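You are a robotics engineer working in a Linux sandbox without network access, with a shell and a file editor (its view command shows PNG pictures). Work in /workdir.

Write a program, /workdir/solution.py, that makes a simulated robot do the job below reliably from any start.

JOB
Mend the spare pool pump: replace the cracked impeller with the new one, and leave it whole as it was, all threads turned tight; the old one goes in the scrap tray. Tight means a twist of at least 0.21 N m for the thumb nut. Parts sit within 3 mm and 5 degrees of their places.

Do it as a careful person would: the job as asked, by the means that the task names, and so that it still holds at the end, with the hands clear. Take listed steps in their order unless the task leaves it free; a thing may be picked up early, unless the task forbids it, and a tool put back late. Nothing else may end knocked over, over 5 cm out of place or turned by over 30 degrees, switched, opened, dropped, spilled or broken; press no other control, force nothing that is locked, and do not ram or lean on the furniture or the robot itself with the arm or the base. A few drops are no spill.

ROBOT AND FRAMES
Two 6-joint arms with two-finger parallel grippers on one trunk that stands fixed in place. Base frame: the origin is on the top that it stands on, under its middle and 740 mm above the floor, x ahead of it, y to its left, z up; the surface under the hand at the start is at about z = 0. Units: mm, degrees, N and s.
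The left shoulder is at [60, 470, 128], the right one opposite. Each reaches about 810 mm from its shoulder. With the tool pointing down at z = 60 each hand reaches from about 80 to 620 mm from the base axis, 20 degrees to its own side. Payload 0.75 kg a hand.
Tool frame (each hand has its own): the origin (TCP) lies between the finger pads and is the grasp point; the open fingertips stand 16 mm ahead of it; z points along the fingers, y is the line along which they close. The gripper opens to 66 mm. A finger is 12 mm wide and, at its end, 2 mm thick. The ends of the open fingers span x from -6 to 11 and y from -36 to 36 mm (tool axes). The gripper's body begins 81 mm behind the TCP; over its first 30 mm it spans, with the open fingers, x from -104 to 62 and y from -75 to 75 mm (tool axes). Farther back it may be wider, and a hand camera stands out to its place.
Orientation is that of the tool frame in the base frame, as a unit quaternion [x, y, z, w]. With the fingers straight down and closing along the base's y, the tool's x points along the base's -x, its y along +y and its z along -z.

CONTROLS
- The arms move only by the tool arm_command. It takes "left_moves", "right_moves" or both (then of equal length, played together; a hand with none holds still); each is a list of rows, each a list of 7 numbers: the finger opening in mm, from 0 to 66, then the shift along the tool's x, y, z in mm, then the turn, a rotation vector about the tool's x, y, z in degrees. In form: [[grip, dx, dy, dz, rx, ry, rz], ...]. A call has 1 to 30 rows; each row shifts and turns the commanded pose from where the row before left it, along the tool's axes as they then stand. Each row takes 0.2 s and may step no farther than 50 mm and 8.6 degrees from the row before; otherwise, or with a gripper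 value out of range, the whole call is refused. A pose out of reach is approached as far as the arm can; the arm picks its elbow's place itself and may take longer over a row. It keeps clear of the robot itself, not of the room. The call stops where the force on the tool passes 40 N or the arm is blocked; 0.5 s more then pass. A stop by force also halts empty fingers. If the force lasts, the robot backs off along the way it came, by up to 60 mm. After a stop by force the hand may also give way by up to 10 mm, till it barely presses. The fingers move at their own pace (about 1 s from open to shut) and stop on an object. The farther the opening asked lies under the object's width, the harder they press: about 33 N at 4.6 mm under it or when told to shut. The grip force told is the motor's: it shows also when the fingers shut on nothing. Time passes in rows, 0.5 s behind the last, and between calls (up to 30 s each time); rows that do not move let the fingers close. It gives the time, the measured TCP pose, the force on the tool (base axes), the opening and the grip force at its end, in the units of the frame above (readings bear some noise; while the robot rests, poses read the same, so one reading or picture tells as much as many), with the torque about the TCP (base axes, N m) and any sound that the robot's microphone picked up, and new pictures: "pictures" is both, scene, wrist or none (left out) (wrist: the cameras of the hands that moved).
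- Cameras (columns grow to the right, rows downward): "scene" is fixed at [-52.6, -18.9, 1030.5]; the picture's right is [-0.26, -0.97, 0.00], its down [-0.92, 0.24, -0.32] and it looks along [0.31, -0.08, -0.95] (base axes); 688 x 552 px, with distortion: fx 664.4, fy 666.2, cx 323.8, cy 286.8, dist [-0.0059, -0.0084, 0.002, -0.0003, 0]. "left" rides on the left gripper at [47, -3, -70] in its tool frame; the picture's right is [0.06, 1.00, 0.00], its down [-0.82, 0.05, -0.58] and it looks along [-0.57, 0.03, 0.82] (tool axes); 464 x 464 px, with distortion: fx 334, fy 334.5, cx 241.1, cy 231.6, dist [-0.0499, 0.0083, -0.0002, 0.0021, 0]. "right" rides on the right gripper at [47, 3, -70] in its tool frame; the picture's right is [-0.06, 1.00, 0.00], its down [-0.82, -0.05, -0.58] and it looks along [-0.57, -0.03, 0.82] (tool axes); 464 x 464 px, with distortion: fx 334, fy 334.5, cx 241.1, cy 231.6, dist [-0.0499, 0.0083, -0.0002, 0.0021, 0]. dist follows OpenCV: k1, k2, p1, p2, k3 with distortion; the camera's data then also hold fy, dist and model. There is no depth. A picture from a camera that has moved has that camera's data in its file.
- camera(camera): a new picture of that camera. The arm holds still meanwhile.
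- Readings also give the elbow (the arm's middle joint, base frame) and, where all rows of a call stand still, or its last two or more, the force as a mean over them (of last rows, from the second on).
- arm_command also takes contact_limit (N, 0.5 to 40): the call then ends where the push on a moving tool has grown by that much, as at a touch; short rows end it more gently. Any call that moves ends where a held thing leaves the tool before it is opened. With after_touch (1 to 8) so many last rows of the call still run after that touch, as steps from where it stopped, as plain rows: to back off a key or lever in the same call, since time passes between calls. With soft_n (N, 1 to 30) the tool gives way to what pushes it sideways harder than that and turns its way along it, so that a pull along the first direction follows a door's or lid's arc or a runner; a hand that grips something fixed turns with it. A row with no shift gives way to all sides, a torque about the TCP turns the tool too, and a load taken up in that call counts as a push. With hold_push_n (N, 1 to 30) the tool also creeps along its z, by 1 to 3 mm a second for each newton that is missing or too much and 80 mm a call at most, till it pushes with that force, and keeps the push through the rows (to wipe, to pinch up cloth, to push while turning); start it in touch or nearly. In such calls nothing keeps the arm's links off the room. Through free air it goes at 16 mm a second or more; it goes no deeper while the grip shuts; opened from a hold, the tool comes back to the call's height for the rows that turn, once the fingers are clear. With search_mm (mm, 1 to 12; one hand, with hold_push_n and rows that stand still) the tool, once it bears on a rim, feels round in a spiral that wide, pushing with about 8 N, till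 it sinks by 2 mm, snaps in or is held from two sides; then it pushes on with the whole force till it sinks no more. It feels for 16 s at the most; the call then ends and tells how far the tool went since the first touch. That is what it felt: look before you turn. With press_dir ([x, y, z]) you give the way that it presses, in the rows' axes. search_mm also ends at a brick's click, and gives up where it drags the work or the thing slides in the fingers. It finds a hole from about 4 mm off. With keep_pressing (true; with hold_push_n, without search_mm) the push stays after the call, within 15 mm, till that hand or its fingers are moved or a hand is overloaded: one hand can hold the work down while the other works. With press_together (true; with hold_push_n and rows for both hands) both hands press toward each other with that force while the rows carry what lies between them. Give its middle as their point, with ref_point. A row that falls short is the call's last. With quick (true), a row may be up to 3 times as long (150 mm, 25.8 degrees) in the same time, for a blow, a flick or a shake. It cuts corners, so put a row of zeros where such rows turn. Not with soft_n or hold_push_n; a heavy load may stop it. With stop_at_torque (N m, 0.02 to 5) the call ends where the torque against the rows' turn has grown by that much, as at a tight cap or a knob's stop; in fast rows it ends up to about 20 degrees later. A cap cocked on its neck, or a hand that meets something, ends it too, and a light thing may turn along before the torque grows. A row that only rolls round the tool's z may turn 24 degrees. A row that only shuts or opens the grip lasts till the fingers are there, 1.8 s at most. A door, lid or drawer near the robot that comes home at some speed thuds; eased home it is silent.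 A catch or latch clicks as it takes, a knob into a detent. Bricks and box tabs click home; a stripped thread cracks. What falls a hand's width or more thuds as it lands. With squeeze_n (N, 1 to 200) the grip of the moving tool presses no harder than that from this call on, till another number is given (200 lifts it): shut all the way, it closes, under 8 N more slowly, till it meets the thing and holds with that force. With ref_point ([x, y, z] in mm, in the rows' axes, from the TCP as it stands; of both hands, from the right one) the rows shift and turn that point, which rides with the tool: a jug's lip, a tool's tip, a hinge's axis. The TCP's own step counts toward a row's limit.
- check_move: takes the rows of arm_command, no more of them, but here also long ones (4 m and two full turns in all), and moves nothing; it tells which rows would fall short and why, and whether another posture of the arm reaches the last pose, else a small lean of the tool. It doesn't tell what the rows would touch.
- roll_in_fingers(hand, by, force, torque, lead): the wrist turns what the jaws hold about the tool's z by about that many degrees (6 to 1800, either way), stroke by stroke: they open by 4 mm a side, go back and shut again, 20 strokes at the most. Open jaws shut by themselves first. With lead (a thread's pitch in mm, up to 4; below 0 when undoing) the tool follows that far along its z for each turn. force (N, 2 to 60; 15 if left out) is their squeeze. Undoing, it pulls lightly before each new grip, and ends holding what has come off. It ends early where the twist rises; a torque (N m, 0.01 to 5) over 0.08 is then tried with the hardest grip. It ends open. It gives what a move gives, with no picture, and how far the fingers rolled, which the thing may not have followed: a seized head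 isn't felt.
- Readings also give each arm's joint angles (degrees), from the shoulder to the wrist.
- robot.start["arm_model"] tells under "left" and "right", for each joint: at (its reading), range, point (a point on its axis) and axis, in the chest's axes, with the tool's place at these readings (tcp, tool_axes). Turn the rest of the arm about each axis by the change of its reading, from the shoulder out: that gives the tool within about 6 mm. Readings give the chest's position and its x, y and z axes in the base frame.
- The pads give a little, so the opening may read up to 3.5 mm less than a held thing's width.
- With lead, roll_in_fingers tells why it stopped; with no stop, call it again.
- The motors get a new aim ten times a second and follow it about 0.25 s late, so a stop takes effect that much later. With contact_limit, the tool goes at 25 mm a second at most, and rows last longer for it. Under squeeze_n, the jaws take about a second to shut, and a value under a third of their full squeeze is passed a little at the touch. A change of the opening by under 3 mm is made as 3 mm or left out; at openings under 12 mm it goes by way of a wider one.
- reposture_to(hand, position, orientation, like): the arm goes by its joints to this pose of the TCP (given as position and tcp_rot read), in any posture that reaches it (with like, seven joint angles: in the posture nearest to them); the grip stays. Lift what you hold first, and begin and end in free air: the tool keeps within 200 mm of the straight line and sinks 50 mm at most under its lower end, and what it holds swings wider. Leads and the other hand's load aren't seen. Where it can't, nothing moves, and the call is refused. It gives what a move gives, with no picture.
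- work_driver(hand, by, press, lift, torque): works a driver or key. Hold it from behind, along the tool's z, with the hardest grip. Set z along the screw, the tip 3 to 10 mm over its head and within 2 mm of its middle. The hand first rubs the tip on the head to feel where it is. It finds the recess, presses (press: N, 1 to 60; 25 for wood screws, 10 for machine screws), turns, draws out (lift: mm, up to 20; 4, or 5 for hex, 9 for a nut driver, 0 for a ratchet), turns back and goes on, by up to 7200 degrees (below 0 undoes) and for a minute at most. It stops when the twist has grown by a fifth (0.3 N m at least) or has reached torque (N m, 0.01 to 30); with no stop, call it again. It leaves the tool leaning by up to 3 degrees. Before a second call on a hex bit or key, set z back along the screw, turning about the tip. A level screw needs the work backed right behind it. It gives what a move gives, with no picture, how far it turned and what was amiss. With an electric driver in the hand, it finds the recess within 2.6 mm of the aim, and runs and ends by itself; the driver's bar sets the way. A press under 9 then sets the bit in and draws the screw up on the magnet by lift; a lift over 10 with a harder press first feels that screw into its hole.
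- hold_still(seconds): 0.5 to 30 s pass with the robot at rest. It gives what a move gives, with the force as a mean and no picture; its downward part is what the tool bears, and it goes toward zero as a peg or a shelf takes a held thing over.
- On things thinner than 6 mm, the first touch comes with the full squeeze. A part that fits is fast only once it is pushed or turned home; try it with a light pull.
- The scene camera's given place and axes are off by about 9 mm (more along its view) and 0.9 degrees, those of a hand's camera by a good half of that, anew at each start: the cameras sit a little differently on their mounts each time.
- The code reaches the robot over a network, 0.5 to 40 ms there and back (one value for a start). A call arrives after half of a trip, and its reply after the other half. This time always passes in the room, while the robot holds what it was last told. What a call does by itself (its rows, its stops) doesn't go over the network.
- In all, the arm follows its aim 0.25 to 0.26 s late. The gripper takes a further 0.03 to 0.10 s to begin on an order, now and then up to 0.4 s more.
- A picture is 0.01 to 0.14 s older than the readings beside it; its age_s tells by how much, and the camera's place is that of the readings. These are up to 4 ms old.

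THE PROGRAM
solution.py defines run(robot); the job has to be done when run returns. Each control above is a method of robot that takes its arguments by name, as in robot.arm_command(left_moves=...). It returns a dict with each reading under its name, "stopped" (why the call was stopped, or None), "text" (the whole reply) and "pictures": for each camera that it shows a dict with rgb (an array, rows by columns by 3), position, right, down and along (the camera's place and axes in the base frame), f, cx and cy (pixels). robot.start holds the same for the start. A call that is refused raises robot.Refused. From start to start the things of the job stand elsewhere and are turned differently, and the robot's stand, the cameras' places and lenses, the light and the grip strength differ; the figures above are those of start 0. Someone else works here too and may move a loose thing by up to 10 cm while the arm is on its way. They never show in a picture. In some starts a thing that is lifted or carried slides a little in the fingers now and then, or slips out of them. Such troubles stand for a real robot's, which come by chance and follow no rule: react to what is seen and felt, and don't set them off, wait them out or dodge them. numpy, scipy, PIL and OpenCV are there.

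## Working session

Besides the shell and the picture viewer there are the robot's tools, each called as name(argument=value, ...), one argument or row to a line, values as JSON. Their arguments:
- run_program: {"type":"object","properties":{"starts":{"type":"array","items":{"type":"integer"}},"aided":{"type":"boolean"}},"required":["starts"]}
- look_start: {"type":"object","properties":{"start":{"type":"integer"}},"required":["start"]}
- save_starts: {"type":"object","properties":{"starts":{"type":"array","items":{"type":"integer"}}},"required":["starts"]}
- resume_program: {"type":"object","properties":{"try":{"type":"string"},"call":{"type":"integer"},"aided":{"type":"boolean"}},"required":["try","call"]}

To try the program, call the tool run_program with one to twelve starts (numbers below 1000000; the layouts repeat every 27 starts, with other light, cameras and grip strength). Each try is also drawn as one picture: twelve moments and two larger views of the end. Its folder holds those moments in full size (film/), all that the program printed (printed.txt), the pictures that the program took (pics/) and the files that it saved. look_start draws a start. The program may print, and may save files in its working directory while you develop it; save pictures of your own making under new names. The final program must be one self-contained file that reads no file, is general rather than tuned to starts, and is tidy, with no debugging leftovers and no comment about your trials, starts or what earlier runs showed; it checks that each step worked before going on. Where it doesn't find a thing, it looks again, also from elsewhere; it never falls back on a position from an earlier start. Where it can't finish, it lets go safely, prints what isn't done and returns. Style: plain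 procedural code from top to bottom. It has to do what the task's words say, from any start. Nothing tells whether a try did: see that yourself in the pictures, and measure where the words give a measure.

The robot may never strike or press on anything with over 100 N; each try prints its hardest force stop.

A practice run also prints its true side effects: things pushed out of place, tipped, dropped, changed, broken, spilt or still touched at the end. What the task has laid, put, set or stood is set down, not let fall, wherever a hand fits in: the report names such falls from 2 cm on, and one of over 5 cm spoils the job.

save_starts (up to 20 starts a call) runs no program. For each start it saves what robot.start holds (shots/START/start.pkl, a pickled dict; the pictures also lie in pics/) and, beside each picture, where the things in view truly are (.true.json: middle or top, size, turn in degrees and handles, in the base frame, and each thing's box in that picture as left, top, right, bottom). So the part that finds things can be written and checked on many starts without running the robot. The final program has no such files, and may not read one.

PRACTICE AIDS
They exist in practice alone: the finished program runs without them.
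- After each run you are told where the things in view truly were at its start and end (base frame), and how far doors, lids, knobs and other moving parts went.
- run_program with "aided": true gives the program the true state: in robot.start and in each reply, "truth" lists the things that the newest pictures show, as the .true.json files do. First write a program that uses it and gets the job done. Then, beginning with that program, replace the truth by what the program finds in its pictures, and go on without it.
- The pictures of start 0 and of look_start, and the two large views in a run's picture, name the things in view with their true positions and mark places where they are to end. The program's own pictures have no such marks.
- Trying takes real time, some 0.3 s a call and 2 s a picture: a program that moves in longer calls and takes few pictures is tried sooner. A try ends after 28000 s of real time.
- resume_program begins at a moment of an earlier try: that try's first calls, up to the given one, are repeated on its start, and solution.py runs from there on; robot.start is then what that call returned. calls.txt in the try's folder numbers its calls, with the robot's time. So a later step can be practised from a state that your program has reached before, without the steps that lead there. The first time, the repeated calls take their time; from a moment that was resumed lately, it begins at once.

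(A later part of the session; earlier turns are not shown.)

```bash
cd /workdir/dev; cat p4_plan.py; cat p7_job.py
```

```text
# ---------------------------------------------------------------- room to move

MAP_CELL, MAP_HALF = 5.0, 130
MAP = np.stack(np.meshgrid(*[MAP_CELL * np.arange(-MAP_HALF, MAP_HALF + 1)] * 2), -1)
CLEAR_HEIGHT, OVER_ALL = 262.0, 320.0
PAD = np.array([3.5, 0, 7.0])


def map_table(view):
    """Marks where a view shows bare table, which is its commonest light colour."""
    flat, clear = flattened(view, cv2.medianBlur(view["rgb"], 5), np.zeros(3), np.eye(3), MAP_HALF, MAP_CELL)
    colour = np.log(flat + 8.0) @ np.array([[1, 0, -1], [1, -2, 1], [1 / 3] * 3]).T
    light = clear & (colour[..., 2] > np.percentile(colour[clear, 2], 75) - 0.5)
    bare = clear & np.all(np.abs(colour - np.median(colour[light], 0)) < [0.075, 0.06, 0.45], -1)
    bare = cv2.morphologyEx(bare.astype(np.uint8), cv2.MORPH_OPEN, np.ones((7, 7))) > 0
    JOB["bare"] = JOB.get("bare", False) | bare
    JOB["seen"] = JOB.get("seen", False) | clear


def finish_map():
    """Works out how far each spot is from the bare table's border, and from things that have no model."""
    known, bare = np.zeros(MAP.shape[:2], bool), JOB["bare"].copy()
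    for x, y, radius, _ in obstacles():
        known |= np.linalg.norm(MAP - [x, y], axis=2) < radius + 12
    bare |= np.linalg.norm(MAP - PARTS["new impeller"]["at"][:2], axis=2) < IMPELLER["radius"] + 15
    strange = cv2.morphologyEx((JOB["seen"] & ~bare & ~known).astype(np.uint8), cv2.MORPH_OPEN, np.ones((8, 8)))
    bare = cv2.morphologyEx(bare.astype(np.uint8), cv2.MORPH_CLOSE, np.ones((3, 3)))
    JOB["free"] = MAP_CELL * distance_transform_edt(bare)
    JOB["strange"] = MAP_CELL * distance_transform_edt(strange == 0)


def on_map(name, points):
    return sample(JOB[name], points[..., :2] / MAP_CELL + MAP_HALF)


def obstacles(*skipped):
    """The pump, the robot's stand and the parts on the table as upright cylinders (x, y, radius, top)."""
    fixed = [(*JOB["pump"][:2], 88, 145), (*JOB["pump"][:2], 78, 215), (0, 0, 40, 900)]
    fixed += [(*shoulder[:2], *size) for shoulder in SHOULDER.values() for size in ((110, 30), (60, 220))]
    fixed += JOB.get("blocked", [])
    return np.array(fixed + [(*part["at"][:2], part["kind"]["radius"], part["kind"]["height"])
                             for name, part in PARTS.items() if part["where"] == "table" and name not in skipped])


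def arm_balls(hand, point, rot, width):
    """Balls (x, y, z, radius) that hold the open fingers, the gripper, its camera, the wrist and the forearm."""
    balls = np.array([(4, side * (width / 2 + out), z, radius) for side in (-1, 1)
                      for out, z, radius in ((2, 10, 7), (5, -8, 14), (8, -40, 28))]
                     + [(0, y, -91, 27) for y in (-56, -19, 19, 56)] + [(0, 0, z, 42) for z in (-130, -170, -210)]
                     + [(53, 0, -81, 20), (-50, 0, -118, 44), (-90, 0, -118, 44)], float)
    a = inverse(hand, point, rot) * SENSE[hand]
    back = -(rot_z(a[0]) @ rot_y(a[1] + a[2]))[:, 2]
    forearm = point - HAND * rot[:, 2] + np.outer([60, 120, 180, 240], back)
    return np.r_[np.c_[point + balls[:, :3] @ rot.T, balls[:, 3]], np.c_[forearm, [36] * 4]]


def raised(hand, point, rot, z):
    """The pose at the height z over a point, leaned outward as far as the arm needs."""
    across = np.cross(point - SHOULDER[hand], UP)
    for lean in np.arange(0, 60, 1.5):
        leaned = to_matrix(across / length(across) * lean) @ rot
        if reaches(hand, at_height(point, z), leaned, -3):
            return at_height(point, z), leaned
    raise Trouble("a place is out of the %s arm's reach" % hand)


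def ascent(hand, point, rot, z, step=30.0):
    """The poses on the way straight up to the height z."""
    return [raised(hand, point, rot, level)
            for level in np.linspace(point[2], z, int(np.ceil(max(z - point[2], 0) / step)) + 1)[1:]]


def rise(robot, hand, height, step=8.0):
    point, rot = planned_pose(hand)
    return play(robot, hand, [joints_for(hand, *pose) for pose in ascent(hand, point, rot, point[2] + height, step)])


def clear_height(kind):
    """How high the hand carries a part of this kind."""
    return max(CLEAR_HEIGHT, 228.0 + kind["grip"])


def awkwardness(hand, name, point, rot, *skipped):
    """Grows as the hand, at a part on the table or on its way up from there, comes near other things."""
    kind = PARTS[name]["kind"]
    if not (reaches(hand, point, rot, 6) and reaches(hand, point + 40 * UP, rot, 2)):
        return np.inf
    try:
        poses = [(point, rot)] + ascent(hand, point, rot, clear_height(kind), 90)
    except Trouble:
        return np.inf
    balls = np.concatenate([arm_balls(hand, *pose, kind["width"] + 16) for pose in poses])
    things = obstacles(name, *skipped)
    aside = np.maximum(np.linalg.norm(balls[:, None, :2] - things[:, :2], axis=2) - things[:, 2], 0)
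    room = (np.hypot(aside, np.maximum(balls[:, None, 2] - things[:, 3], 0)) - balls[:, 3:]).min()
    low = balls[balls[:, 2] - balls[:, 3] < 270]
    strange = (on_map("strange", low) + 0.15 * low[:, 2] - low[:, 3]).min()
    return (max(30 - room, 0) / 8) ** 2 + (max(40 - strange, 0) / 14) ** 2


def travel(robot, hand, point, rot, clear=CLEAR_HEIGHT):
    """Goes straight up to the clear height, across, and straight down to the pose."""
    up, down = ascent(hand, *planned_pose(hand), clear), ascent(hand, point, rot, clear)[::-1] + [(point, rot)]
    up, down = [joints_for(hand, *pose) for pose in up], [joints_for(hand, *pose) for pose in down]
    if play(robot, hand, up + joint_path(hand, (up or [ARM[hand]["q"]])[-1], down[0]) + down[1:])["stopped"]:
        raise Trouble("the %s hand was stopped on its way" % hand)


def go_home(robot, hand):
    home = np.array([300.0, 470 * SIDE[hand], 330])
    if length(planned_pose(hand)[0] - home) > 40:
        travel(robot, hand, home, DOWN)


def other(hand):
    return "right" if hand == "left" else "left"


# ---------------------------------------------------------------- holds and places

def hold_for(kind, heading, tilt, pad=PAD):
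    """A part's pose in the tool's frame, for fingers that lean by tilt toward a heading of the part."""
    rot = (rot_z(heading) @ rot_y(-tilt) @ DOWN).T
    return pad - kind["grip"] * rot[:, 2], rot


def tool_for(at, rot, hold):
    """The tool's pose at which a held part has this pose."""
    tool = rot @ hold[1].T
    return at - tool @ hold[0], tool


def turned_to(hand, at, rot, hold, turn=0.0, period=1e-6):
    """A part's pose, spun by whole periods so that the hand is turned from its outward heading by about turn."""
    off = wrap(bearing(-tool_for(at, rot, hold)[1][:, 0]) - bearing(at - SHOULDER[hand]) - turn)
    return at, rot_z(wrap(off, period) - off) @ rot


def seat_strain(hand, name, hold):
    """How badly a hold suits the way between the part's seat and the end of its guides."""
    kind = PARTS[name]["kind"]
    at, rot = turned_to(hand, *PARTS[name]["seat"], hold, period=kind["fits"])
    point, tool = tool_for(at, rot, hold)
    if not (reaches(hand, point, tool, 4) and reaches(hand, point + (kind["entry"] + 14 - kind["foot"]) * UP, tool, 4)):
        return np.inf
    if kind is IMPELLER and tool[2, 2] > -np.cos(np.radians(17)):
        return np.inf
    return (wrap(bearing(-tool[:, 0]) - bearing(at - SHOULDER[hand])) / 25) ** 2


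def best_hold(hand, name, to_seat):
    """The hold by which a hand best takes a part from where it is, and how awkward that is."""
    part, best = PARTS[name], (np.inf, None)
    tilts, pad = (0, 5, 10, 15, 20, 25, 30), PAD
    if part["kind"] is NUT and to_seat:
        tilt, pad, _ = nut_grip(hand, name)
        tilts, to_seat = (tilt,), False
    outward = bearing(part["at"] - SHOULDER[hand]) - bearing(part["rot"][:, 0])
    for tilt in tilts:
        for turn in sorted(range(-170, 171, 10), key=abs):
            hold, cost = hold_for(part["kind"], outward + turn, tilt, pad), tilt / 6 + abs(turn) / 120
            if cost < best[0] and (to_seat or part["where"] == "pump"):
                cost += seat_strain(hand, name, hold)
            if cost < best[0] and part["where"] != "pump":
                cost += awkwardness(hand, name, *tool_for(part["at"], part["rot"], hold))
            if cost < best[0]:
                best = cost, hold
    return best


def best_turn(hand, name, at, *skipped):
    """The upright pose at a spot in which the held part is best set down, and how awkward that is."""
    hold = PARTS[name]["hold"]
    poses = [(abs(turn) / 120, turned_to(hand, at, np.eye(3), hold, turn)) for turn in range(-150, 151, 25)]
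    return min(((cost + awkwardness(hand, name, *tool_for(*pose, hold), *skipped), pose) for cost, pose in poses),
               key=lambda choice: choice[0])


def parking_place(hand, name, taker):
    """A pose on the bare table for the held part, apart from all else, where the taker can get it again.
    Small parts go into small gaps, and the ground that both hands reach stays free where it can."""
    radius, things = PARTS[name]["kind"]["radius"], obstacles(name)
    spots = MAP[::2, ::2].reshape(-1, 2)
    gaps = np.linalg.norm(spots[:, None] - things[:, :2], axis=2) - things[:, 2] - radius
    room = np.minimum(on_map("free", spots) + 10 - radius, gaps.min(1))
    reach = {one: np.linalg.norm(spots - SHOULDER[one][:2], axis=1) for one in SIDE}
    cost = (np.maximum(40 - room, 0) / 15) ** 2 + room / 150 + np.linalg.norm(spots - JOB["pump"][:2], axis=1) / 300
    cost += (np.maximum(175 - np.linalg.norm(spots, axis=1), 0) / 25) ** 2
    cost += (np.maximum(110 - spots[:, 0], 0) / 25) ** 2
    cost += (np.maximum(190 - np.linalg.norm(spots - JOB["pump"][:2], axis=1), 0) / 20) ** 2
    for one in {hand, taker}:
        cost += (np.maximum(reach[one] - (470 if hand == taker else 530), 0) / 25) ** 2
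        cost += (np.maximum(240 - reach[one], 0) / 25) ** 2
    cost += 1.0 * (hand == taker) * (reach[other(hand)] < 560 + radius)
    best = (np.inf, None)
    for i in np.argsort(np.where(room > 15, cost, np.inf))[:150]:
        if cost[i] < best[0] - 0.2 and room[i] > 15:
            extra, pose = best_turn(hand, name, at_height(spots[i], 0))
            best = min(best, (cost[i] + extra, pose), key=lambda choice: choice[0])
    note("parking", name, best[0], best[1] and best[1][0])  # DEV
    if best[0] > 60:
        raise Trouble("there is no room to put down the " + name)
    return best[1]


# ---------------------------------------------------------------- the job

NUTS = ["first nut", "second nut", "third nut", "fourth nut"]


def get_bearings(robot, hand):
    """Learns where this hand truly is, and maps its side of the table; the first hand also measures the pump."""
    go_home(robot, other(hand))
    views = calibrate(robot, hand)
    if "housing" not in PARTS:
        for name, stud in zip(NUTS, studs(JOB["pump"], JOB["yaw"], NUT["foot"])):
            add_part(name, NUT, "pump", stud)
        for name, kind in (("housing", HOUSING), ("diffuser", DIFFUSER), ("old impeller", IMPELLER)):
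            add_part(name, kind, "pump", at_height(JOB["pump"], kind["foot"]), JOB["yaw"])
        turn_to_pipe(views, PARTS["housing"])
        PARTS["housing"]["seat"] = PARTS["housing"]["at"], PARTS["housing"]["rot"]
        add_part("new impeller", IMPELLER, "lost")
        add_part("scrap tray", TRAY, "lost")
    survey(robot, hand)


def find(robot, name):
    """Looks for a lost part: on the pump, if it was last near there, and else on the table."""
    part = PARTS[name]
    if part["where"] != "lost":
        return
    away = length((part["at"] - JOB["pump"])[:2])
    if name in ("housing", "diffuser") and away < 220 and lies_askew(robot, name):
        return unhook(robot, name)
    if "seat" in part and away < 110:
        hand, last = nearer_hand(part["seat"][0] if part["kind"] is NUT else JOB["pump"]), (part["at"], part["rot"])
        part["where"], (part["at"], part["rot"]) = "pump", part["seat"]
        if part["kind"] is NUT:
            hold = nut_hold(hand, name, *nut_grip(hand, name)[:2])
        else:
            hold = best_hold(hand, name, True)[1]
        if hover(robot, hand, name, hold):
            return
        part["where"], (part["at"], part["rot"]) = "lost", last
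    search(robot, name)


def take_off(robot, name):
    """Takes a part off the pump and stands it on the table."""
    part = PARTS[name]
    hand = nearer_hand(part["seat"][0] if part["kind"] is NUT else JOB["pump"])
    if "free" not in JOB:
        finish_map()
    find(robot, name)
    if part["where"] == "pump":
        if part["kind"] is NUT:
            unscrew(robot, hand, name)
        else:
            pick(robot, hand, name)
        park(robot, hand, name, nearer_hand(PARTS["scrap tray"]["at"]) if name == "old impeller" else hand)


def scrap(robot, name):
    """Sets the old impeller down in the tray, and looks that it lies there."""
    part, tray = PARTS[name], PARTS["scrap tray"]
    for attempt in range(2):
        search(robot, "scrap tray")
        find(robot, name)
        off = (part["at"] - tray["at"]) @ tray["rot"]
        note("in tray?", off)  # DEV
        if np.abs(off[:2]).max() < 26 and part["at"][2] < 11:
            return
        if attempt == 0:
            hand = nearer_hand(tray["at"])
            fetch(robot, hand, name)
            set_down(robot, hand, name, *best_turn(hand, name, at_height(tray["at"], 4), "scrap tray")[1])
    raise Trouble("the old impeller isn't in the tray")


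def put_in(robot, name):
    """Fits the new impeller, the diffuser or the housing; one that doesn't sit is lifted and fitted again."""
    hand = nearer_hand(JOB["pump"])
    if name == "new impeller":
        PARTS[name]["seat"] = PARTS["old impeller"]["seat"]
    find(robot, name)
    if name == "housing" and PARTS[name].get("fell") and PARTS[name]["where"] == "table":
        if not (hover(robot, hand, "diffuser", best_hold(hand, "diffuser", True)[1]) and sits(robot, hand, "diffuser")):
            put_in(robot, "diffuser")
    fetch(robot, hand, name, True)
    fit(robot, hand, name)
    if not sits(robot, hand, name):
        raise Trouble("the %s isn't in its seat" % name)


def screw_on(robot, name):
    hand = nearer_hand(PARTS[name]["seat"][0])
    find(robot, name)
    if PARTS[name]["where"] != "pump":
        fetch(robot, hand, name, True)
        start_thread(robot, hand, name)
    tighten(robot, hand, name)


def free_hands(robot):
    """After a mishap: puts down what a hand still holds, and opens its fingers."""
    for hand, arm in ARM.items():
        name = arm.get("held")
        if name and not holds(hand, name):
            PARTS[name].update(at=at_height(held_pose(hand, name)[0], 0), where="lost", fell=True)
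            del arm["held"]
        elif name and PARTS[name]["where"] == "hand":
            park(robot, hand, name)
        elif name:
            taken_at = tool_for(PARTS[name]["at"], PARTS[name]["rot"], PARTS[name]["hold"])[0]
            lower(robot, hand, planned_pose(hand)[0][2] - taken_at[2] + 4)
            relax(robot, hand)
            let_go(robot, hand, name, PARTS[name]["where"])
        if arm["grip"] == 0:
            relax(robot, hand)
            set_grip(robot, hand, min(opening(hand) + 15, 66))


def insist(robot, step, name):
    """Does a step; after a mishap frees the hands and goes at it again."""
    for _ in range(6):
        try:
            free_hands(robot)
            return step(robot, name)
        except (Trouble, robot.Refused) as trouble:
            print("Mishap: %s." % trouble)
            note("TROUBLE", step.__name__, name, trouble)  # DEV
            checkpoint("trouble%d" % DEV["n"])  # DEV
            if DEV.get("strict"): raise SystemExit  # DEV
    raise Trouble("there were too many mishaps")


STEPS = ([(get_bearings, hand, "get the %s hand's bearings") for hand in SIDE]
         + [(find, name, "find the %s") for name in ("new impeller", "scrap tray")]
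         + [(take_off, name, "take off the %s") for name in NUTS + ["housing", "diffuser", "old impeller"]]
         + [(scrap, "old impeller", "put the %s in the scrap tray")]
         + [(put_in, name, "fit the %s") for name in ("new impeller", "diffuser", "housing")]
         + [(screw_on, NUTS[i], "screw the %s on tight") for i in (0, 2, 1, 3)])


def withdraw(robot, hand):
    """Takes a hand clear of the work."""
    for _ in range(3):
        try:
            free_hands(robot)
            return go_home(robot, hand)
        except (Trouble, robot.Refused) as trouble:
            print("Mishap: %s." % trouble)
    print("The %s hand isn't clear of the work." % hand)


def run(robot):
    start_arms(robot)
    done = 0
    done = dev_resume(robot)  # DEV
    try:
        for step, name, _ in STEPS[done:]:
            checkpoint("s%d" % done)  # DEV
            if done >= UNTIL: return  # DEV
            insist(robot, step, name)
            done += 1
        print("The pump is mended.")
    except Trouble as trouble:
        print("Given up, as %s. Not done: %s." % (trouble, "; ".join(words % name for _, name, words in STEPS[done:])))
    for hand in SIDE:
        withdraw(robot, hand)
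```

```bash
cd /workdir/dev; cat p1_core.py; cat p6_nuts.py; cat p0_dev.py; cat ed.py; cat build.sh final.py
```

```text
"""Replaces the cracked impeller of the pool pump."""
from itertools import combinations, product

import cv2
import numpy as np
from scipy.ndimage import distance_transform_edt, gaussian_filter, map_coordinates
from scipy.optimize import differential_evolution, least_squares
from scipy.spatial.transform import Rotation

# The arms: links in mm, joints in degrees (the third of the seven read joints is rigid and left out).
SIDE = {"left": 1, "right": -1}
SHOULDER = {h: np.array([60.0, 470.0 * s, 128.0]) for h, s in SIDE.items()}
SENSE = {"left": np.array([-1, 1, 1, -1, 1, -1.0]), "right": np.ones(6)}
UPPER_ARM, FOREARM, HAND, ELBOW_BEND = 305.8, 300.0, 199.65, 11.25
JOINT_LOW = np.array([-170, -100, 30, -100, 5, -171.0])
JOINT_HIGH = np.array([170, 66, 170, 100, 122, 171.0])
JOINT_SLACK = np.array([4, 3, 12, 4, 3, 3.5])
FRICTION = np.array([0.25, 0.58, 0.38, 0.1, 0.15, 0.27])
DOWN = np.diag([-1.0, 1.0, -1.0])
UP = np.array([0.0, 0.0, 1.0])
FINGERTIP = 15.7

ARM = {}
NOW = {}
JOB = {}
PARTS = {}


class Trouble(Exception):
    """A step can't be finished."""


# ---------------------------------------------------------------- kinematics

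def rot_y(angle):
    c, s = np.cos(np.radians(angle)), np.sin(np.radians(angle))
    return np.array([[c, 0, s], [0, 1, 0], [-s, 0, c]])


def rot_z(angle):
    c, s = np.cos(np.radians(angle)), np.sin(np.radians(angle))
    return np.array([[c, -s, 0], [s, c, 0], [0, 0, 1]])


def to_vector(rot):
    return Rotation.from_matrix(rot).as_rotvec(degrees=True)


def to_matrix(vector):
    return Rotation.from_rotvec(vector, degrees=True).as_matrix()


def length(vector):
    return float(np.linalg.norm(vector))


def bearing(vector):
    return float(np.degrees(np.arctan2(vector[1], vector[0])))


def wrap(angle, period=360):
    return (angle + period / 2) % period - period / 2


def at_height(point, z):
    return np.array([point[0], point[1], z], float)


def forward(hand, q):
    a = q * SENSE[hand]
    plane = rot_z(a[0])
    fore = plane @ rot_y(a[1] + a[2])
    rot = fore @ rot_z(a[3]) @ rot_y(a[4]) @ rot_z(a[5])
    upper = (plane @ rot_y(a[1] + ELBOW_BEND))[:, 2]
    return SHOULDER[hand] + UPPER_ARM * upper + FOREARM * fore[:, 2] + HAND * rot[:, 2], rot


def inverse(hand, point, rot):
    """The elbow-up joints for a pose; a pose too far away gives the stretched arm."""
    w = point - HAND * rot[:, 2] - SHOULDER[hand]
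    c = np.clip((w @ w - UPPER_ARM ** 2 - FOREARM ** 2) / (2 * UPPER_ARM * FOREARM), -1, 1)
    bend = np.arccos(c)
    lean = np.arctan2(np.hypot(w[0], w[1]), w[2]) - np.arctan2(FOREARM * np.sin(bend), UPPER_ARM + FOREARM * c)
    arm = [bearing(w), np.degrees(lean) - ELBOW_BEND, np.degrees(bend) + ELBOW_BEND]
    m = (rot_z(arm[0]) @ rot_y(arm[1] + arm[2])).T @ rot
    wrist = [np.arctan2(m[1, 2], m[0, 2]), np.arccos(np.clip(m[2, 2], -1, 1)), np.arctan2(m[2, 1], -m[2, 0])]
    return np.r_[arm, np.degrees(wrist)] * SENSE[hand]


def joints_for(hand, point, rot):
    """The joint readings at which the hand truly has this pose."""
    return inverse(hand, point - ARM[hand]["shift"], rot) - ARM[hand]["offset"]


def reaches(hand, point, rot, margin=0.0):
    """Whether a pose lies in the range that plans keep to."""
    q = joints_for(hand, point, rot)
    return bool(np.all(q >= JOINT_LOW + margin) and np.all(q <= JOINT_HIGH - margin / 3))


def possible(path):
    return bool(np.all(path >= JOINT_LOW - JOINT_SLACK) and np.all(path <= np.minimum(JOINT_HIGH + JOINT_SLACK, 176)))


def read_pose(hand):
    return np.array(NOW[hand + "_position"], float), Rotation.from_quat(NOW[hand + "_tcp_rot"]).as_matrix()


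def read_joints(hand):
    coarse = np.delete(np.array(NOW[hand + "_joint angles"], float), 2)
    fine = inverse(hand, *read_pose(hand))
    return fine if np.abs(fine - coarse).max() < 2 else coarse


def pose_of(hand, q):
    point, rot = forward(hand, q + ARM[hand]["offset"])
    return point + ARM[hand]["shift"], rot


def true_pose(hand):
    return pose_of(hand, read_joints(hand))


def planned_pose(hand):
    return pose_of(hand, ARM[hand]["q"])


def lag(hand):
    """How far the hand is held off its planned place."""
    return true_pose(hand)[0] - planned_pose(hand)[0]


def facing(hand, point, tilt=0.0, turn=0.0):
    """Fingers down and leaning away from the shoulder by tilt, the whole then turned about the vertical."""
    return rot_z(bearing(point - SHOULDER[hand]) + turn) @ rot_y(-tilt) @ DOWN


def sag(q):
    """How far each joint's aim has to lead it to bear the arm's weight."""
    tool = 0.08 * np.sin(np.radians(q[1] + q[2] + q[4]))
    fore = 0.45 * np.sin(np.radians(q[1] + q[2])) + tool
    upper = 0.75 * np.sin(np.radians(q[1] + ELBOW_BEND)) + fore
    return np.array([0, -1.37 * upper, -1.05 * fore, 0, -3 * tool - 0.1, 0])


# ---------------------------------------------------------------- motion

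def call(robot, control, **arguments):
    reply = getattr(robot, control)(**arguments)
    NOW.update({key: value for key, value in reply.items() if key != "pictures"})
    trace(control, arguments, reply)  # DEV
    return reply


def adopt_pose(hand, slack=None):
    """Takes up where a control that moves by itself, or a stop, has left the arm."""
    arm, q = ARM[hand], read_joints(hand)
    arm["q"] = q
    if slack is None:
        arm["lean"] = np.zeros(6)
        arm["aim"] = forward(hand, q + sag(q) + arm["bias"])
    else:
        arm["aim"] = read_pose(hand)


def play(robot, hand, path, grips=None, rest=0, **options):
    """Takes the joints through path, a row for each, with the aims led by sag and friction."""
    if not possible(path):
        raise Trouble("a place is out of the %s arm's reach" % hand)
    arm = ARM[hand]
    rows, states = [], []
    (point, rot), last, lean = arm["aim"], arm["q"], arm["lean"]
    for i, q in enumerate(path):
        lean = np.clip(lean + (q - last) / 0.04, -1, 1)
        aim = forward(hand, q + sag(q) + FRICTION * lean + arm["bias"])
        shift, turn = aim[0] - point, to_vector(rot.T @ aim[1])
        parts = int(max(length(shift) / 49, length(turn) / 8.4)) + 1
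        if length(shift) < 0.15 and length(turn[:2]) < 0.15 and abs(turn[2]) > 8:
            shift, turn, parts = np.zeros(3), turn * [0, 0, 1], int(abs(turn[2]) / 23.9) + 1
        grip = arm["grip"] if grips is None else grips[i]
        for _ in range(parts):
            row = np.round(np.r_[grip, rot.T @ shift / parts, turn / parts], 1)
            rows.append([float(value) for value in row])
            point, rot = point + rot @ row[1:4], rot @ to_matrix(row[4:])
            states.append(((point, rot), q, lean))
        last = q
    arm["grip"] = rows[-1][0]
    rows += [[arm["grip"], 0, 0, 0, 0, 0, 0]] * rest
    states += states[-1:] * rest
    pictures = options.pop("pictures", None)
    calls = (len(rows) + 29) // 30
    for part in np.array_split(np.arange(len(rows)), calls):
        if pictures and part[-1] == len(rows) - 1:
            options["pictures"] = pictures
        reply = call(robot, "arm_command", **{hand + "_moves": [rows[i] for i in part]}, **options)
        if reply["stopped"]:
            adopt_pose(hand, slack=True)
            break
        arm["aim"], arm["q"], arm["lean"] = states[part[-1]]
        if "out of reach" in reply["text"]:
            adopt_pose(hand)
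    return reply


def joint_path(hand, start, goal, step=40.0):
    """Joint settings from start to goal that ease in and out, none farther apart than a row allows."""
    for count in range(1, 200):
        shares = np.linspace(0, 1, count + 1)
        path = [start + (goal - start) * s for s in 0.6 * shares + 0.4 * (3 * shares ** 2 - 2 * shares ** 3)]
        poses = [forward(hand, q) for q in path]
        if all(length(b[0] - a[0]) <= step and length(to_vector(a[1].T @ b[1])) <= 7.5
               for a, b in zip(poses, poses[1:])):
            break
    return path[1:]


def straight_path(hand, start, goal, step):
    turn = to_vector(start[1].T @ goal[1])
    count = int(max(length(goal[0] - start[0]) / step, length(turn) / 7)) + 1
    return [joints_for(hand, start[0] + (goal[0] - start[0]) * s, start[1] @ to_matrix(turn * s))
            for s in np.linspace(0, 1, count + 1)[1:]]


def glide(robot, hand, point, rot, step=15.0, **options):
    """Moves the hand in a straight line."""
    return play(robot, hand, straight_path(hand, planned_pose(hand), (point, rot), step), **options)


def shift_by(robot, hand, shift, step=15.0, **options):
    point, rot = planned_pose(hand)
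    return glide(robot, hand, point + shift, rot, step, **options)


def swing(robot, hand, point, rot, **options):
    """Moves the hand through free air by its joints."""
    return play(robot, hand, joint_path(hand, ARM[hand]["q"], joints_for(hand, point, rot)), **options)


def settle(robot, hand, point, rot, within=0.6, tries=6):
    """In free air, corrects the aim until the hand has the pose; gives the distance that is left."""
    arm, goal = ARM[hand], joints_for(hand, point, rot)
    for attempt in range(tries + 1):
        q = read_joints(hand)
        arm["bias"] = np.clip(arm["bias"] + (arm["q"] - q) * (0.7 if attempt == 0 else 0.4), -4, 4)
        arm["q"] = q
        now, now_rot = true_pose(hand)
        miss = max(length((now - point) * [1, 1, 0.5]), length(to_vector(now_rot.T @ rot)) * 0.7)
        note("settle", attempt, now - point, to_vector(now_rot @ rot.T), arm["bias"])  # DEV
        if miss < within or attempt == tries:
            return miss
        play(robot, hand, [np.where(np.abs(goal - q) > 0.04, goal, q)], rest=1)


def set_grip(robot, hand, opening, **options):
    ARM[hand]["grip"] = float(opening)
    return call(robot, "arm_command", **{hand + "_moves": [[float(opening), 0, 0, 0, 0, 0, 0]]}, **options)


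def opening(hand):
    return NOW[hand + "_grip_width"]


def start_arms(robot):
    NOW.update(robot.start)
    for hand in SIDE:
        ARM[hand] = {"offset": np.zeros(6), "shift": np.zeros(3), "mount": np.zeros(6), "bias": np.zeros(6),
                     "grip": 66.0}
        adopt_pose(hand)



# ---------------------------------------------------------------- thumb nuts

NUT_OPEN = 43.0
BEARING_TWIST, LEAST_TWIST, AIMED_TWIST = 0.12, 0.27, 0.38


def nut_grip(hand, name):
    """How the hand works a nut: its tilt, the place on its pads, and half of its stroke about the stud."""
    stud = PARTS[name]["seat"][0]
    grips = [(0, PAD * [0, 1, 1], half) for half in (164, 152)]
    grips += [(tilt, PAD, half) for half in range(80, 23, -4) for tilt in range(3, 28, 3)]
    for tilt, pad, half in sorted(grips, key=lambda grip: 1.5 * grip[0] - grip[2]):
        hold = hold_for(NUT, 0, tilt, pad)
        if all(reaches(hand, *tool_for(*turned_to(hand, at_height(stud, z), np.eye(3), hold, turn), hold), -1)
               for z in (NUT["foot"], NUT["entry"] + 5) for turn in (-half, 0, half)):
            return tilt, pad, half
    raise Trouble("the %s is out of reach" % name)


def stroke(hand, foot, hold, start, end):
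    """The joint settings that turn the hand about a nut from one heading to another."""
    step = 23.5 if length(hold[0][:2]) < 1e-3 else 8.0
    return [joints_for(hand, *tool_for(*turned_to(hand, foot, np.eye(3), hold, turn), hold))
            for turn in np.linspace(start, end, int(np.ceil(abs(end - start) / step)) + 1)]


def regrip(robot, hand, name, foot, hold, start, end):
    """Opens the fingers, turns them back round the nut and shuts them again."""
    path = stroke(hand, foot, hold, start, end)
    ARM[hand]["q"], ARM[hand]["lean"] = path[0], np.zeros(6)
    play(robot, hand, path[:1] + path + path[-1:], [ARM[hand]["grip"]] + [NUT_OPEN] * len(path) + [0])
    note("  regrip", opening(hand), lag(hand))  # DEV
    if NOW["stopped"] or not holds(hand, name) or length(lag(hand)[:2]) > 4.5:
        raise Trouble("the fingers have lost the " + name)


def comes_off(robot, hand):
    """Pulls lightly on the held nut; tells whether it follows."""
    height = true_pose(hand)[0][2]
    rise(robot, hand, max(6 + lag(hand)[2], 1), 3)
    note("  pull", true_pose(hand)[0][2] - height)  # DEV
    return true_pose(hand)[0][2] - height > 3


def twist(hand):
    """The torque with which the hand's last joint turns clockwise, its own friction included."""
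    return -float(np.dot(NOW[hand + "_torque"], read_pose(hand)[1][:, 2]))


def nut_hold(hand, name, tilt, pad):
    part = PARTS[name]
    return hold_for(NUT, bearing(part["at"] - SHOULDER[hand]) - bearing(part["rot"][:, 0]), tilt, pad)


def unscrew(robot, hand, name):
    """Turns a nut back, stroke by stroke, till a light pull lifts it off its stud."""
    part = PARTS[name]
    tilt, pad, half = nut_grip(hand, name)
    hold, heading = nut_hold(hand, name, tilt, pad), 0
    note("UNSCREW", name, tilt, half)  # DEV
    come_round(robot, hand, name, hold)
    stud, z = part["seat"][0], part["at"][2]
    for turned in np.arange(1, 4.5 * 180 / half + max(stud[2] + 6.5 - z, 0) * 180 / half) * half / 180:
        foot = at_height(stud, min(z + turned - half / 180, stud[2] + 6.5))
        regrip(robot, hand, name, foot, hold, heading, -half)
        play(robot, hand, stroke(hand, foot, hold, -half, half)[1:])
        part["at"], heading = foot + UP * half / 180, half
        note("stroke", part["at"][2], opening(hand), lag(hand), twist(hand), dev_truth(name, foot))  # DEV
        if part["at"][2] > stud[2] + 4.8 and holds(hand, name) and comes_off(robot, hand):
            part["hold"], part["where"], ARM[hand]["held"] = hold, "hand", name
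            rise(robot, hand, 6, 3)
            return
    raise Trouble("the %s doesn't come off" % name)


def start_thread(robot, hand, name):
    """Puts the held nut on its stud and turns it with a light push, till a light pull no longer lifts it."""
    part, stud = PARTS[name], PARTS[name]["seat"][0]
    half, tip = min(nut_grip(hand, name)[2], 150), stud[2] + NUT["entry"] - NUT["foot"]
    point, tool = tool_for(*turned_to(hand, stud, np.eye(3), part["hold"], half), part["hold"])
    travel(robot, hand, *raised(hand, point, tool, point[2] + 22))
    check_hold(robot, hand, name)
    if not possible(stroke(hand, at_height(stud, tip + 3), part["hold"], half, -half)):
        raise Trouble("the %s sits askew in the fingers" % name)
    for attempt in range(8):
        heading = half if attempt == 0 else -half
        feel_in(robot, hand, name, *turned_to(hand, stud, np.eye(3), part["hold"], heading), tip + 3, tip - 2)
        foot = at_height(stud, held_pose(hand, name)[0][2])
        if attempt:
            regrip(robot, hand, name, foot, part["hold"], -half, half)
        play(robot, hand, stroke(hand, foot - 3 * UP, part["hold"], half, -half))
        note("start", attempt, held_pose(hand, name)[0][2], lag(hand), twist(hand), dev_truth(name, foot))  # DEV
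        if not comes_off(robot, hand):
            relax(robot, hand)
            return let_go(robot, hand, name, "pump")
    raise Trouble("the thread doesn't take the " + name)


def idle_twist(robot, hand, foot, hold):
    """The twist that the hand reads as it turns clockwise with open fingers; it ends at the heading -20."""
    readings = []
    for heading in range(-4, -21, -4):
        play(robot, hand, stroke(hand, foot, hold, heading, heading))
        readings.append(twist(hand))
    note("idle", np.array(readings))  # DEV
    return float(np.median(readings[1:]))


def run_down(robot, hand, name, hold, half):
    """Turns a nut down its stud till it bears; gives the hand's heading and its twist in free turning."""
    stud, z = PARTS[name]["seat"][0], PARTS[name]["at"][2]
    free, heading = [idle_twist(robot, hand, at_height(stud, z), hold)] * 3, -20
    while z > stud[2] - 3:
        foot = at_height(stud, max(z, stud[2]))
        regrip(robot, hand, name, foot, hold, heading, half)
        near = z - half / 180 < stud[2] + 1.3
        turns = np.linspace(half, -half, int(half / 9) + 2 if near else 2)
        for before, heading in zip(turns, turns[1:]):
            play(robot, hand, stroke(hand, foot - 2 * UP * (z > stud[2] + 6), hold, before, heading)[1:])
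            z -= (before - heading) / 360
            note("  down", z - stud[2], heading, twist(hand), opening(hand), dev_truth(name, foot))  # DEV
            if twist(hand) > np.median(free) + (BEARING_TWIST if near else LEAST_TWIST):
                return heading, float(np.median(free[:3] if hold[0][0] else free))
            free.append(twist(hand))
    raise Trouble("the %s doesn't come to bear" % name)


def twist_home(robot, hand, name, hold, heading, half, free):
    """Twists a nut that bears in small steps; gives the most that it took before the aim or the fingers' slip."""
    stud, best, slips = PARTS[name]["seat"][0], 0.0, 0
    for _ in range(10):
        regrip(robot, hand, name, stud, hold, heading, half)
        peak = 0.0
        for heading in np.arange(half - 5, -half - 1, -5):
            play(robot, hand, stroke(hand, stud, hold, heading, heading))
            now = twist(hand) - free
            note("  tight", heading, now, opening(hand), lag(hand), dev_truth(name, stud))  # DEV
            peak, best = max(peak, now), max(best, now)
            if now > AIMED_TWIST:
                return now
            if peak > 0.2 and now < peak - 0.1:
                slips += 1
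                break
        if slips == 3:
            break
    return best


def tighten(robot, hand, name):
    """Runs a started nut down, twists it tight, and looks that it sits on the housing."""
    part = PARTS[name]
    tilt, pad, half = nut_grip(hand, name)
    hold = nut_hold(hand, name, tilt, pad)
    come_round(robot, hand, name, hold)
    note("RUN DOWN", name, part["at"] - part["seat"][0])  # DEV
    heading, free = run_down(robot, hand, name, hold, half)
    best = twist_home(robot, hand, name, nut_hold(hand, name, tilt, PAD), heading, min(half, 30), free)
    set_grip(robot, hand, NUT_OPEN)
    rise(robot, hand, 26)
    if not sight(look(robot, hand, "tight"), name, 4) or part["at"][2] > part["seat"][0][2] + 2:
        raise Trouble("the %s doesn't sit on the housing" % name)
    if best < LEAST_TWIST:
        raise Trouble("the %s doesn't get tight" % name)
    print("The %s is tight, at about %.2f N m." % (name, best))

# DEV-BEGIN
import pickle, time, os
np.set_printoptions(precision=2, suppress=True, linewidth=220)
DEV = {"n": 0, "log": None, "t0": time.time(), "views": []}
def note(*a):
    if DEV["log"] is None: DEV["log"] = open("notes.txt", "w")
    print("[%d %.0fs]" % (DEV["n"], NOW.get("time", 0)), *[("%.2f" % v if isinstance(v, (float, np.floating)) else v) for v in a], file=DEV["log"], flush=True)
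def trace(control, arguments, reply):
    DEV["n"] += 1
    if reply.get("stopped"): note("STOPPED", control, reply["stopped"])
    extra = [l for l in reply.get("text", "").split("\n") if not l.startswith(("time:", "left_", "right_", "chest", "left joints", "right joints", "taken", "stops so far"))]
    if extra and not reply.get("stopped"): note("TEXT", control, " | ".join(extra)[:400])
def checkpoint(name):
    note("CHECKPOINT", name)
    pickle.dump((ARM, NOW, dict(JOB, PARTS=PARTS), DEV["n"]), open("state_%s.pkl" % name, "wb"))
def restore(run, name):
    a, n, j, k = pickle.load(open("/workdir/runs/%s/state_%s.pkl" % (run, name), "rb"))
    ARM.update(a); NOW.update(n); PARTS.update(j.pop("PARTS", {})); JOB.update(j); DEV["n"] = k
    for p in PARTS.values(): p["kind"] = {"nut": NUT, "impeller": IMPELLER, "diffuser": DIFFUSER, "housing": HOUSING, "tray": TRAY}[p["kind"]["name"]]
def keep(view, tag):
    os.makedirs("views", exist_ok=True)
    name = "%04d_%s" % (DEV["n"], tag)
    pickle.dump((dict(view, truth=NOW.get("truth")), ARM, dict({k: v for k, v in JOB.items() if k not in ("bare", "seen", "strange", "free")}, PARTS={n: dict(p, kind=p["kind"]["name"]) for n, p in PARTS.items()})), open("views/%s.pkl" % name, "wb"))
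def truth(name, near=None):
    t = [t for t in NOW.get("truth") or [] if t["name"] == name]
    if near is not None: t = sorted(t, key=lambda t: length(np.array(t["centre"][:2]) - near[:2]))
    return (t[0]["centre"], t[0]["yaw"], t[0]["tilt"]) if t else None
# DEV-END

# DEV-BEGIN
def resync(robot, h):
    ARM[h]['bias'][:] = 0
    p, R = forward(h, ARM[h]['q'] + sag(ARM[h]['q']))
    call(robot, 'reposture_to', hand=h, position=[float(x) for x in p], orientation=[float(x) for x in Rotation.from_matrix(R).as_quat()], like=NOW[h + '_joint angles'])
    ARM[h]['aim'] = (p, R); ARM[h]['lean'][:] = 0
def tour(robot, h, target, tag, views=((0, 0, 150), (10, 70, 150), (10, -70, 150), (35, 0, 150), (0, 150, 150))):
    for tilt, turn, d in views:
        p, R = viewing_pose(h, target, tilt, turn, d)
        if reaches(h, p, R):
            swing(robot, h, p, R); look(robot, h, tag)
# DEV-END

# DEV-BEGIN
def dev_truth(name, at):
    kind = PARTS[name]["kind"]
    key = {"nut": "thumb nut", "housing": "pump housing", "diffuser": "pump diffuser", "tray": "scrap tray"}.get(kind["name"], "new impeller" if "new" in name else "cracked impeller")
    t = [t for t in NOW.get("truth") or [] if t["name"] == key]
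    t = sorted(t, key=lambda t: length(np.array(t["centre"]) - at))
    return "TRUE %s z%s yaw %s tilt %s" % (t[0]["centre"][:2], t[0]["foot_top_z"], t[0]["yaw"], t[0]["tilt"]) if t else ""
# DEV-END

# DEV-BEGIN
def dev_resume(robot):
    DEV["strict"] = STRICT
    if not RESUME: return 0
    restore(RESUME[0], RESUME[1]); NOW.update(robot.start)
    return RESUME[2] if len(RESUME) > 2 else int(RESUME[1][1:])
# DEV-END
def sub(f,a,b,n=1):
    s=open(f).read(); assert s.count(a)>=1,(f,a); open(f,'w').write(s.replace(a,b) if n==0 else s.replace(a,b,n))
def cut(f,a,b,new):
    s=open(f).read(); i=s.index(a); j=s.index(b,i) if b else len(s); open(f,'w').write(s[:i]+new+s[j:])
#!/bin/bash
# build.sh tail.py : development build
cd /workdir/dev; cat p1_core.py p0_dev.py $(ls p[2-8]_*.py) > lib.py; cat lib.py $1 > ../solution.py; python3 -m py_compile ../solution.py; rm -rf ../__pycache__
#!/usr/bin/env python3
import re,glob,ast,py_compile,shutil
s=''.join(open(f).read() for f in ['/workdir/dev/p1_core.py']+sorted(glob.glob('/workdir/dev/p[2-8]_*.py')))
s='\n'.join(l for l in s.split('\n') if not l.endswith('# DEV'))
s=s.replace('def look(robot, hand, tag=""):','def look(robot, hand):')
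s=re.sub(r'look\(robot, hand, "[a-z]+"\)','look(robot, hand)',s)
s=s.replace('''    view = make_view(set_grip(robot, hand, ARM[hand]["grip"], pictures="wrist")["pictures"][hand], hand)
    return view
''','''    return make_view(set_grip(robot, hand, ARM[hand]["grip"], pictures="wrist")["pictures"][hand], hand)
''')
s=s.replace('for step, name, _ in STEPS[done:]:','for step, name, _ in STEPS:')
s=re.sub(r'\n+# -----',r'\n\n\n# -----',s)
s=re.sub(r'\n{4,}','\n\n\n',s).rstrip('\n')+'\n'
open('/workdir/solution.py','w').write(s)
tree=ast.parse(s)
names=[n.name for n in tree.body if isinstance(n,(ast.FunctionDef,ast.ClassDef))]+[t.id for n in tree.body if isinstance(n,ast.Assign) for tt in n.targets for t in ast.walk(tt) if isinstance(t,ast.Name)]+[a.asname or a.name for n in tree.body if isinstance(n,(ast.Import,ast.ImportFrom)) for a in n.names]
used={n.id for n in ast.walk(tree) if isinstance(n,ast.Name) and isinstance(n.ctx,ast.Load)}
print('unused:',[n for n in names if n not in used]); 
import builtins
stored={n.id for n in ast.walk(tree) if isinstance(n,ast.Name) and isinstance(n.ctx,ast.Store)}|{a.arg for n in ast.walk(tree) if isinstance(n,ast.arguments) for a in n.args+n.kwonlyargs+[x for x in (n.vararg,n.kwarg) if x]}|{n.name for n in ast.walk(tree) if isinstance(n,(ast.FunctionDef,ast.ExceptHandler))}
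print('undefined:',used-stored-set(names)-set(dir(builtins)))
for f in tree.body:
    if isinstance(f,ast.FunctionDef):
        st={n.id for n in ast.walk(f) if isinstance(n,ast.Name) and isinstance(n.ctx,ast.Store)}|{a.arg for a in f.args.args}
        ld={n.id for n in ast.walk(f) if isinstance(n,ast.Name) and isinstance(n.ctx,ast.Load)}
        u=st-ld-{'_'}
        if u: print('unused locals',f.name,u)
print(len(s.split('\n')),'lines; longest',max(map(len,s.split('\n'))), 'DEV' in s, 'note(' in s)
```

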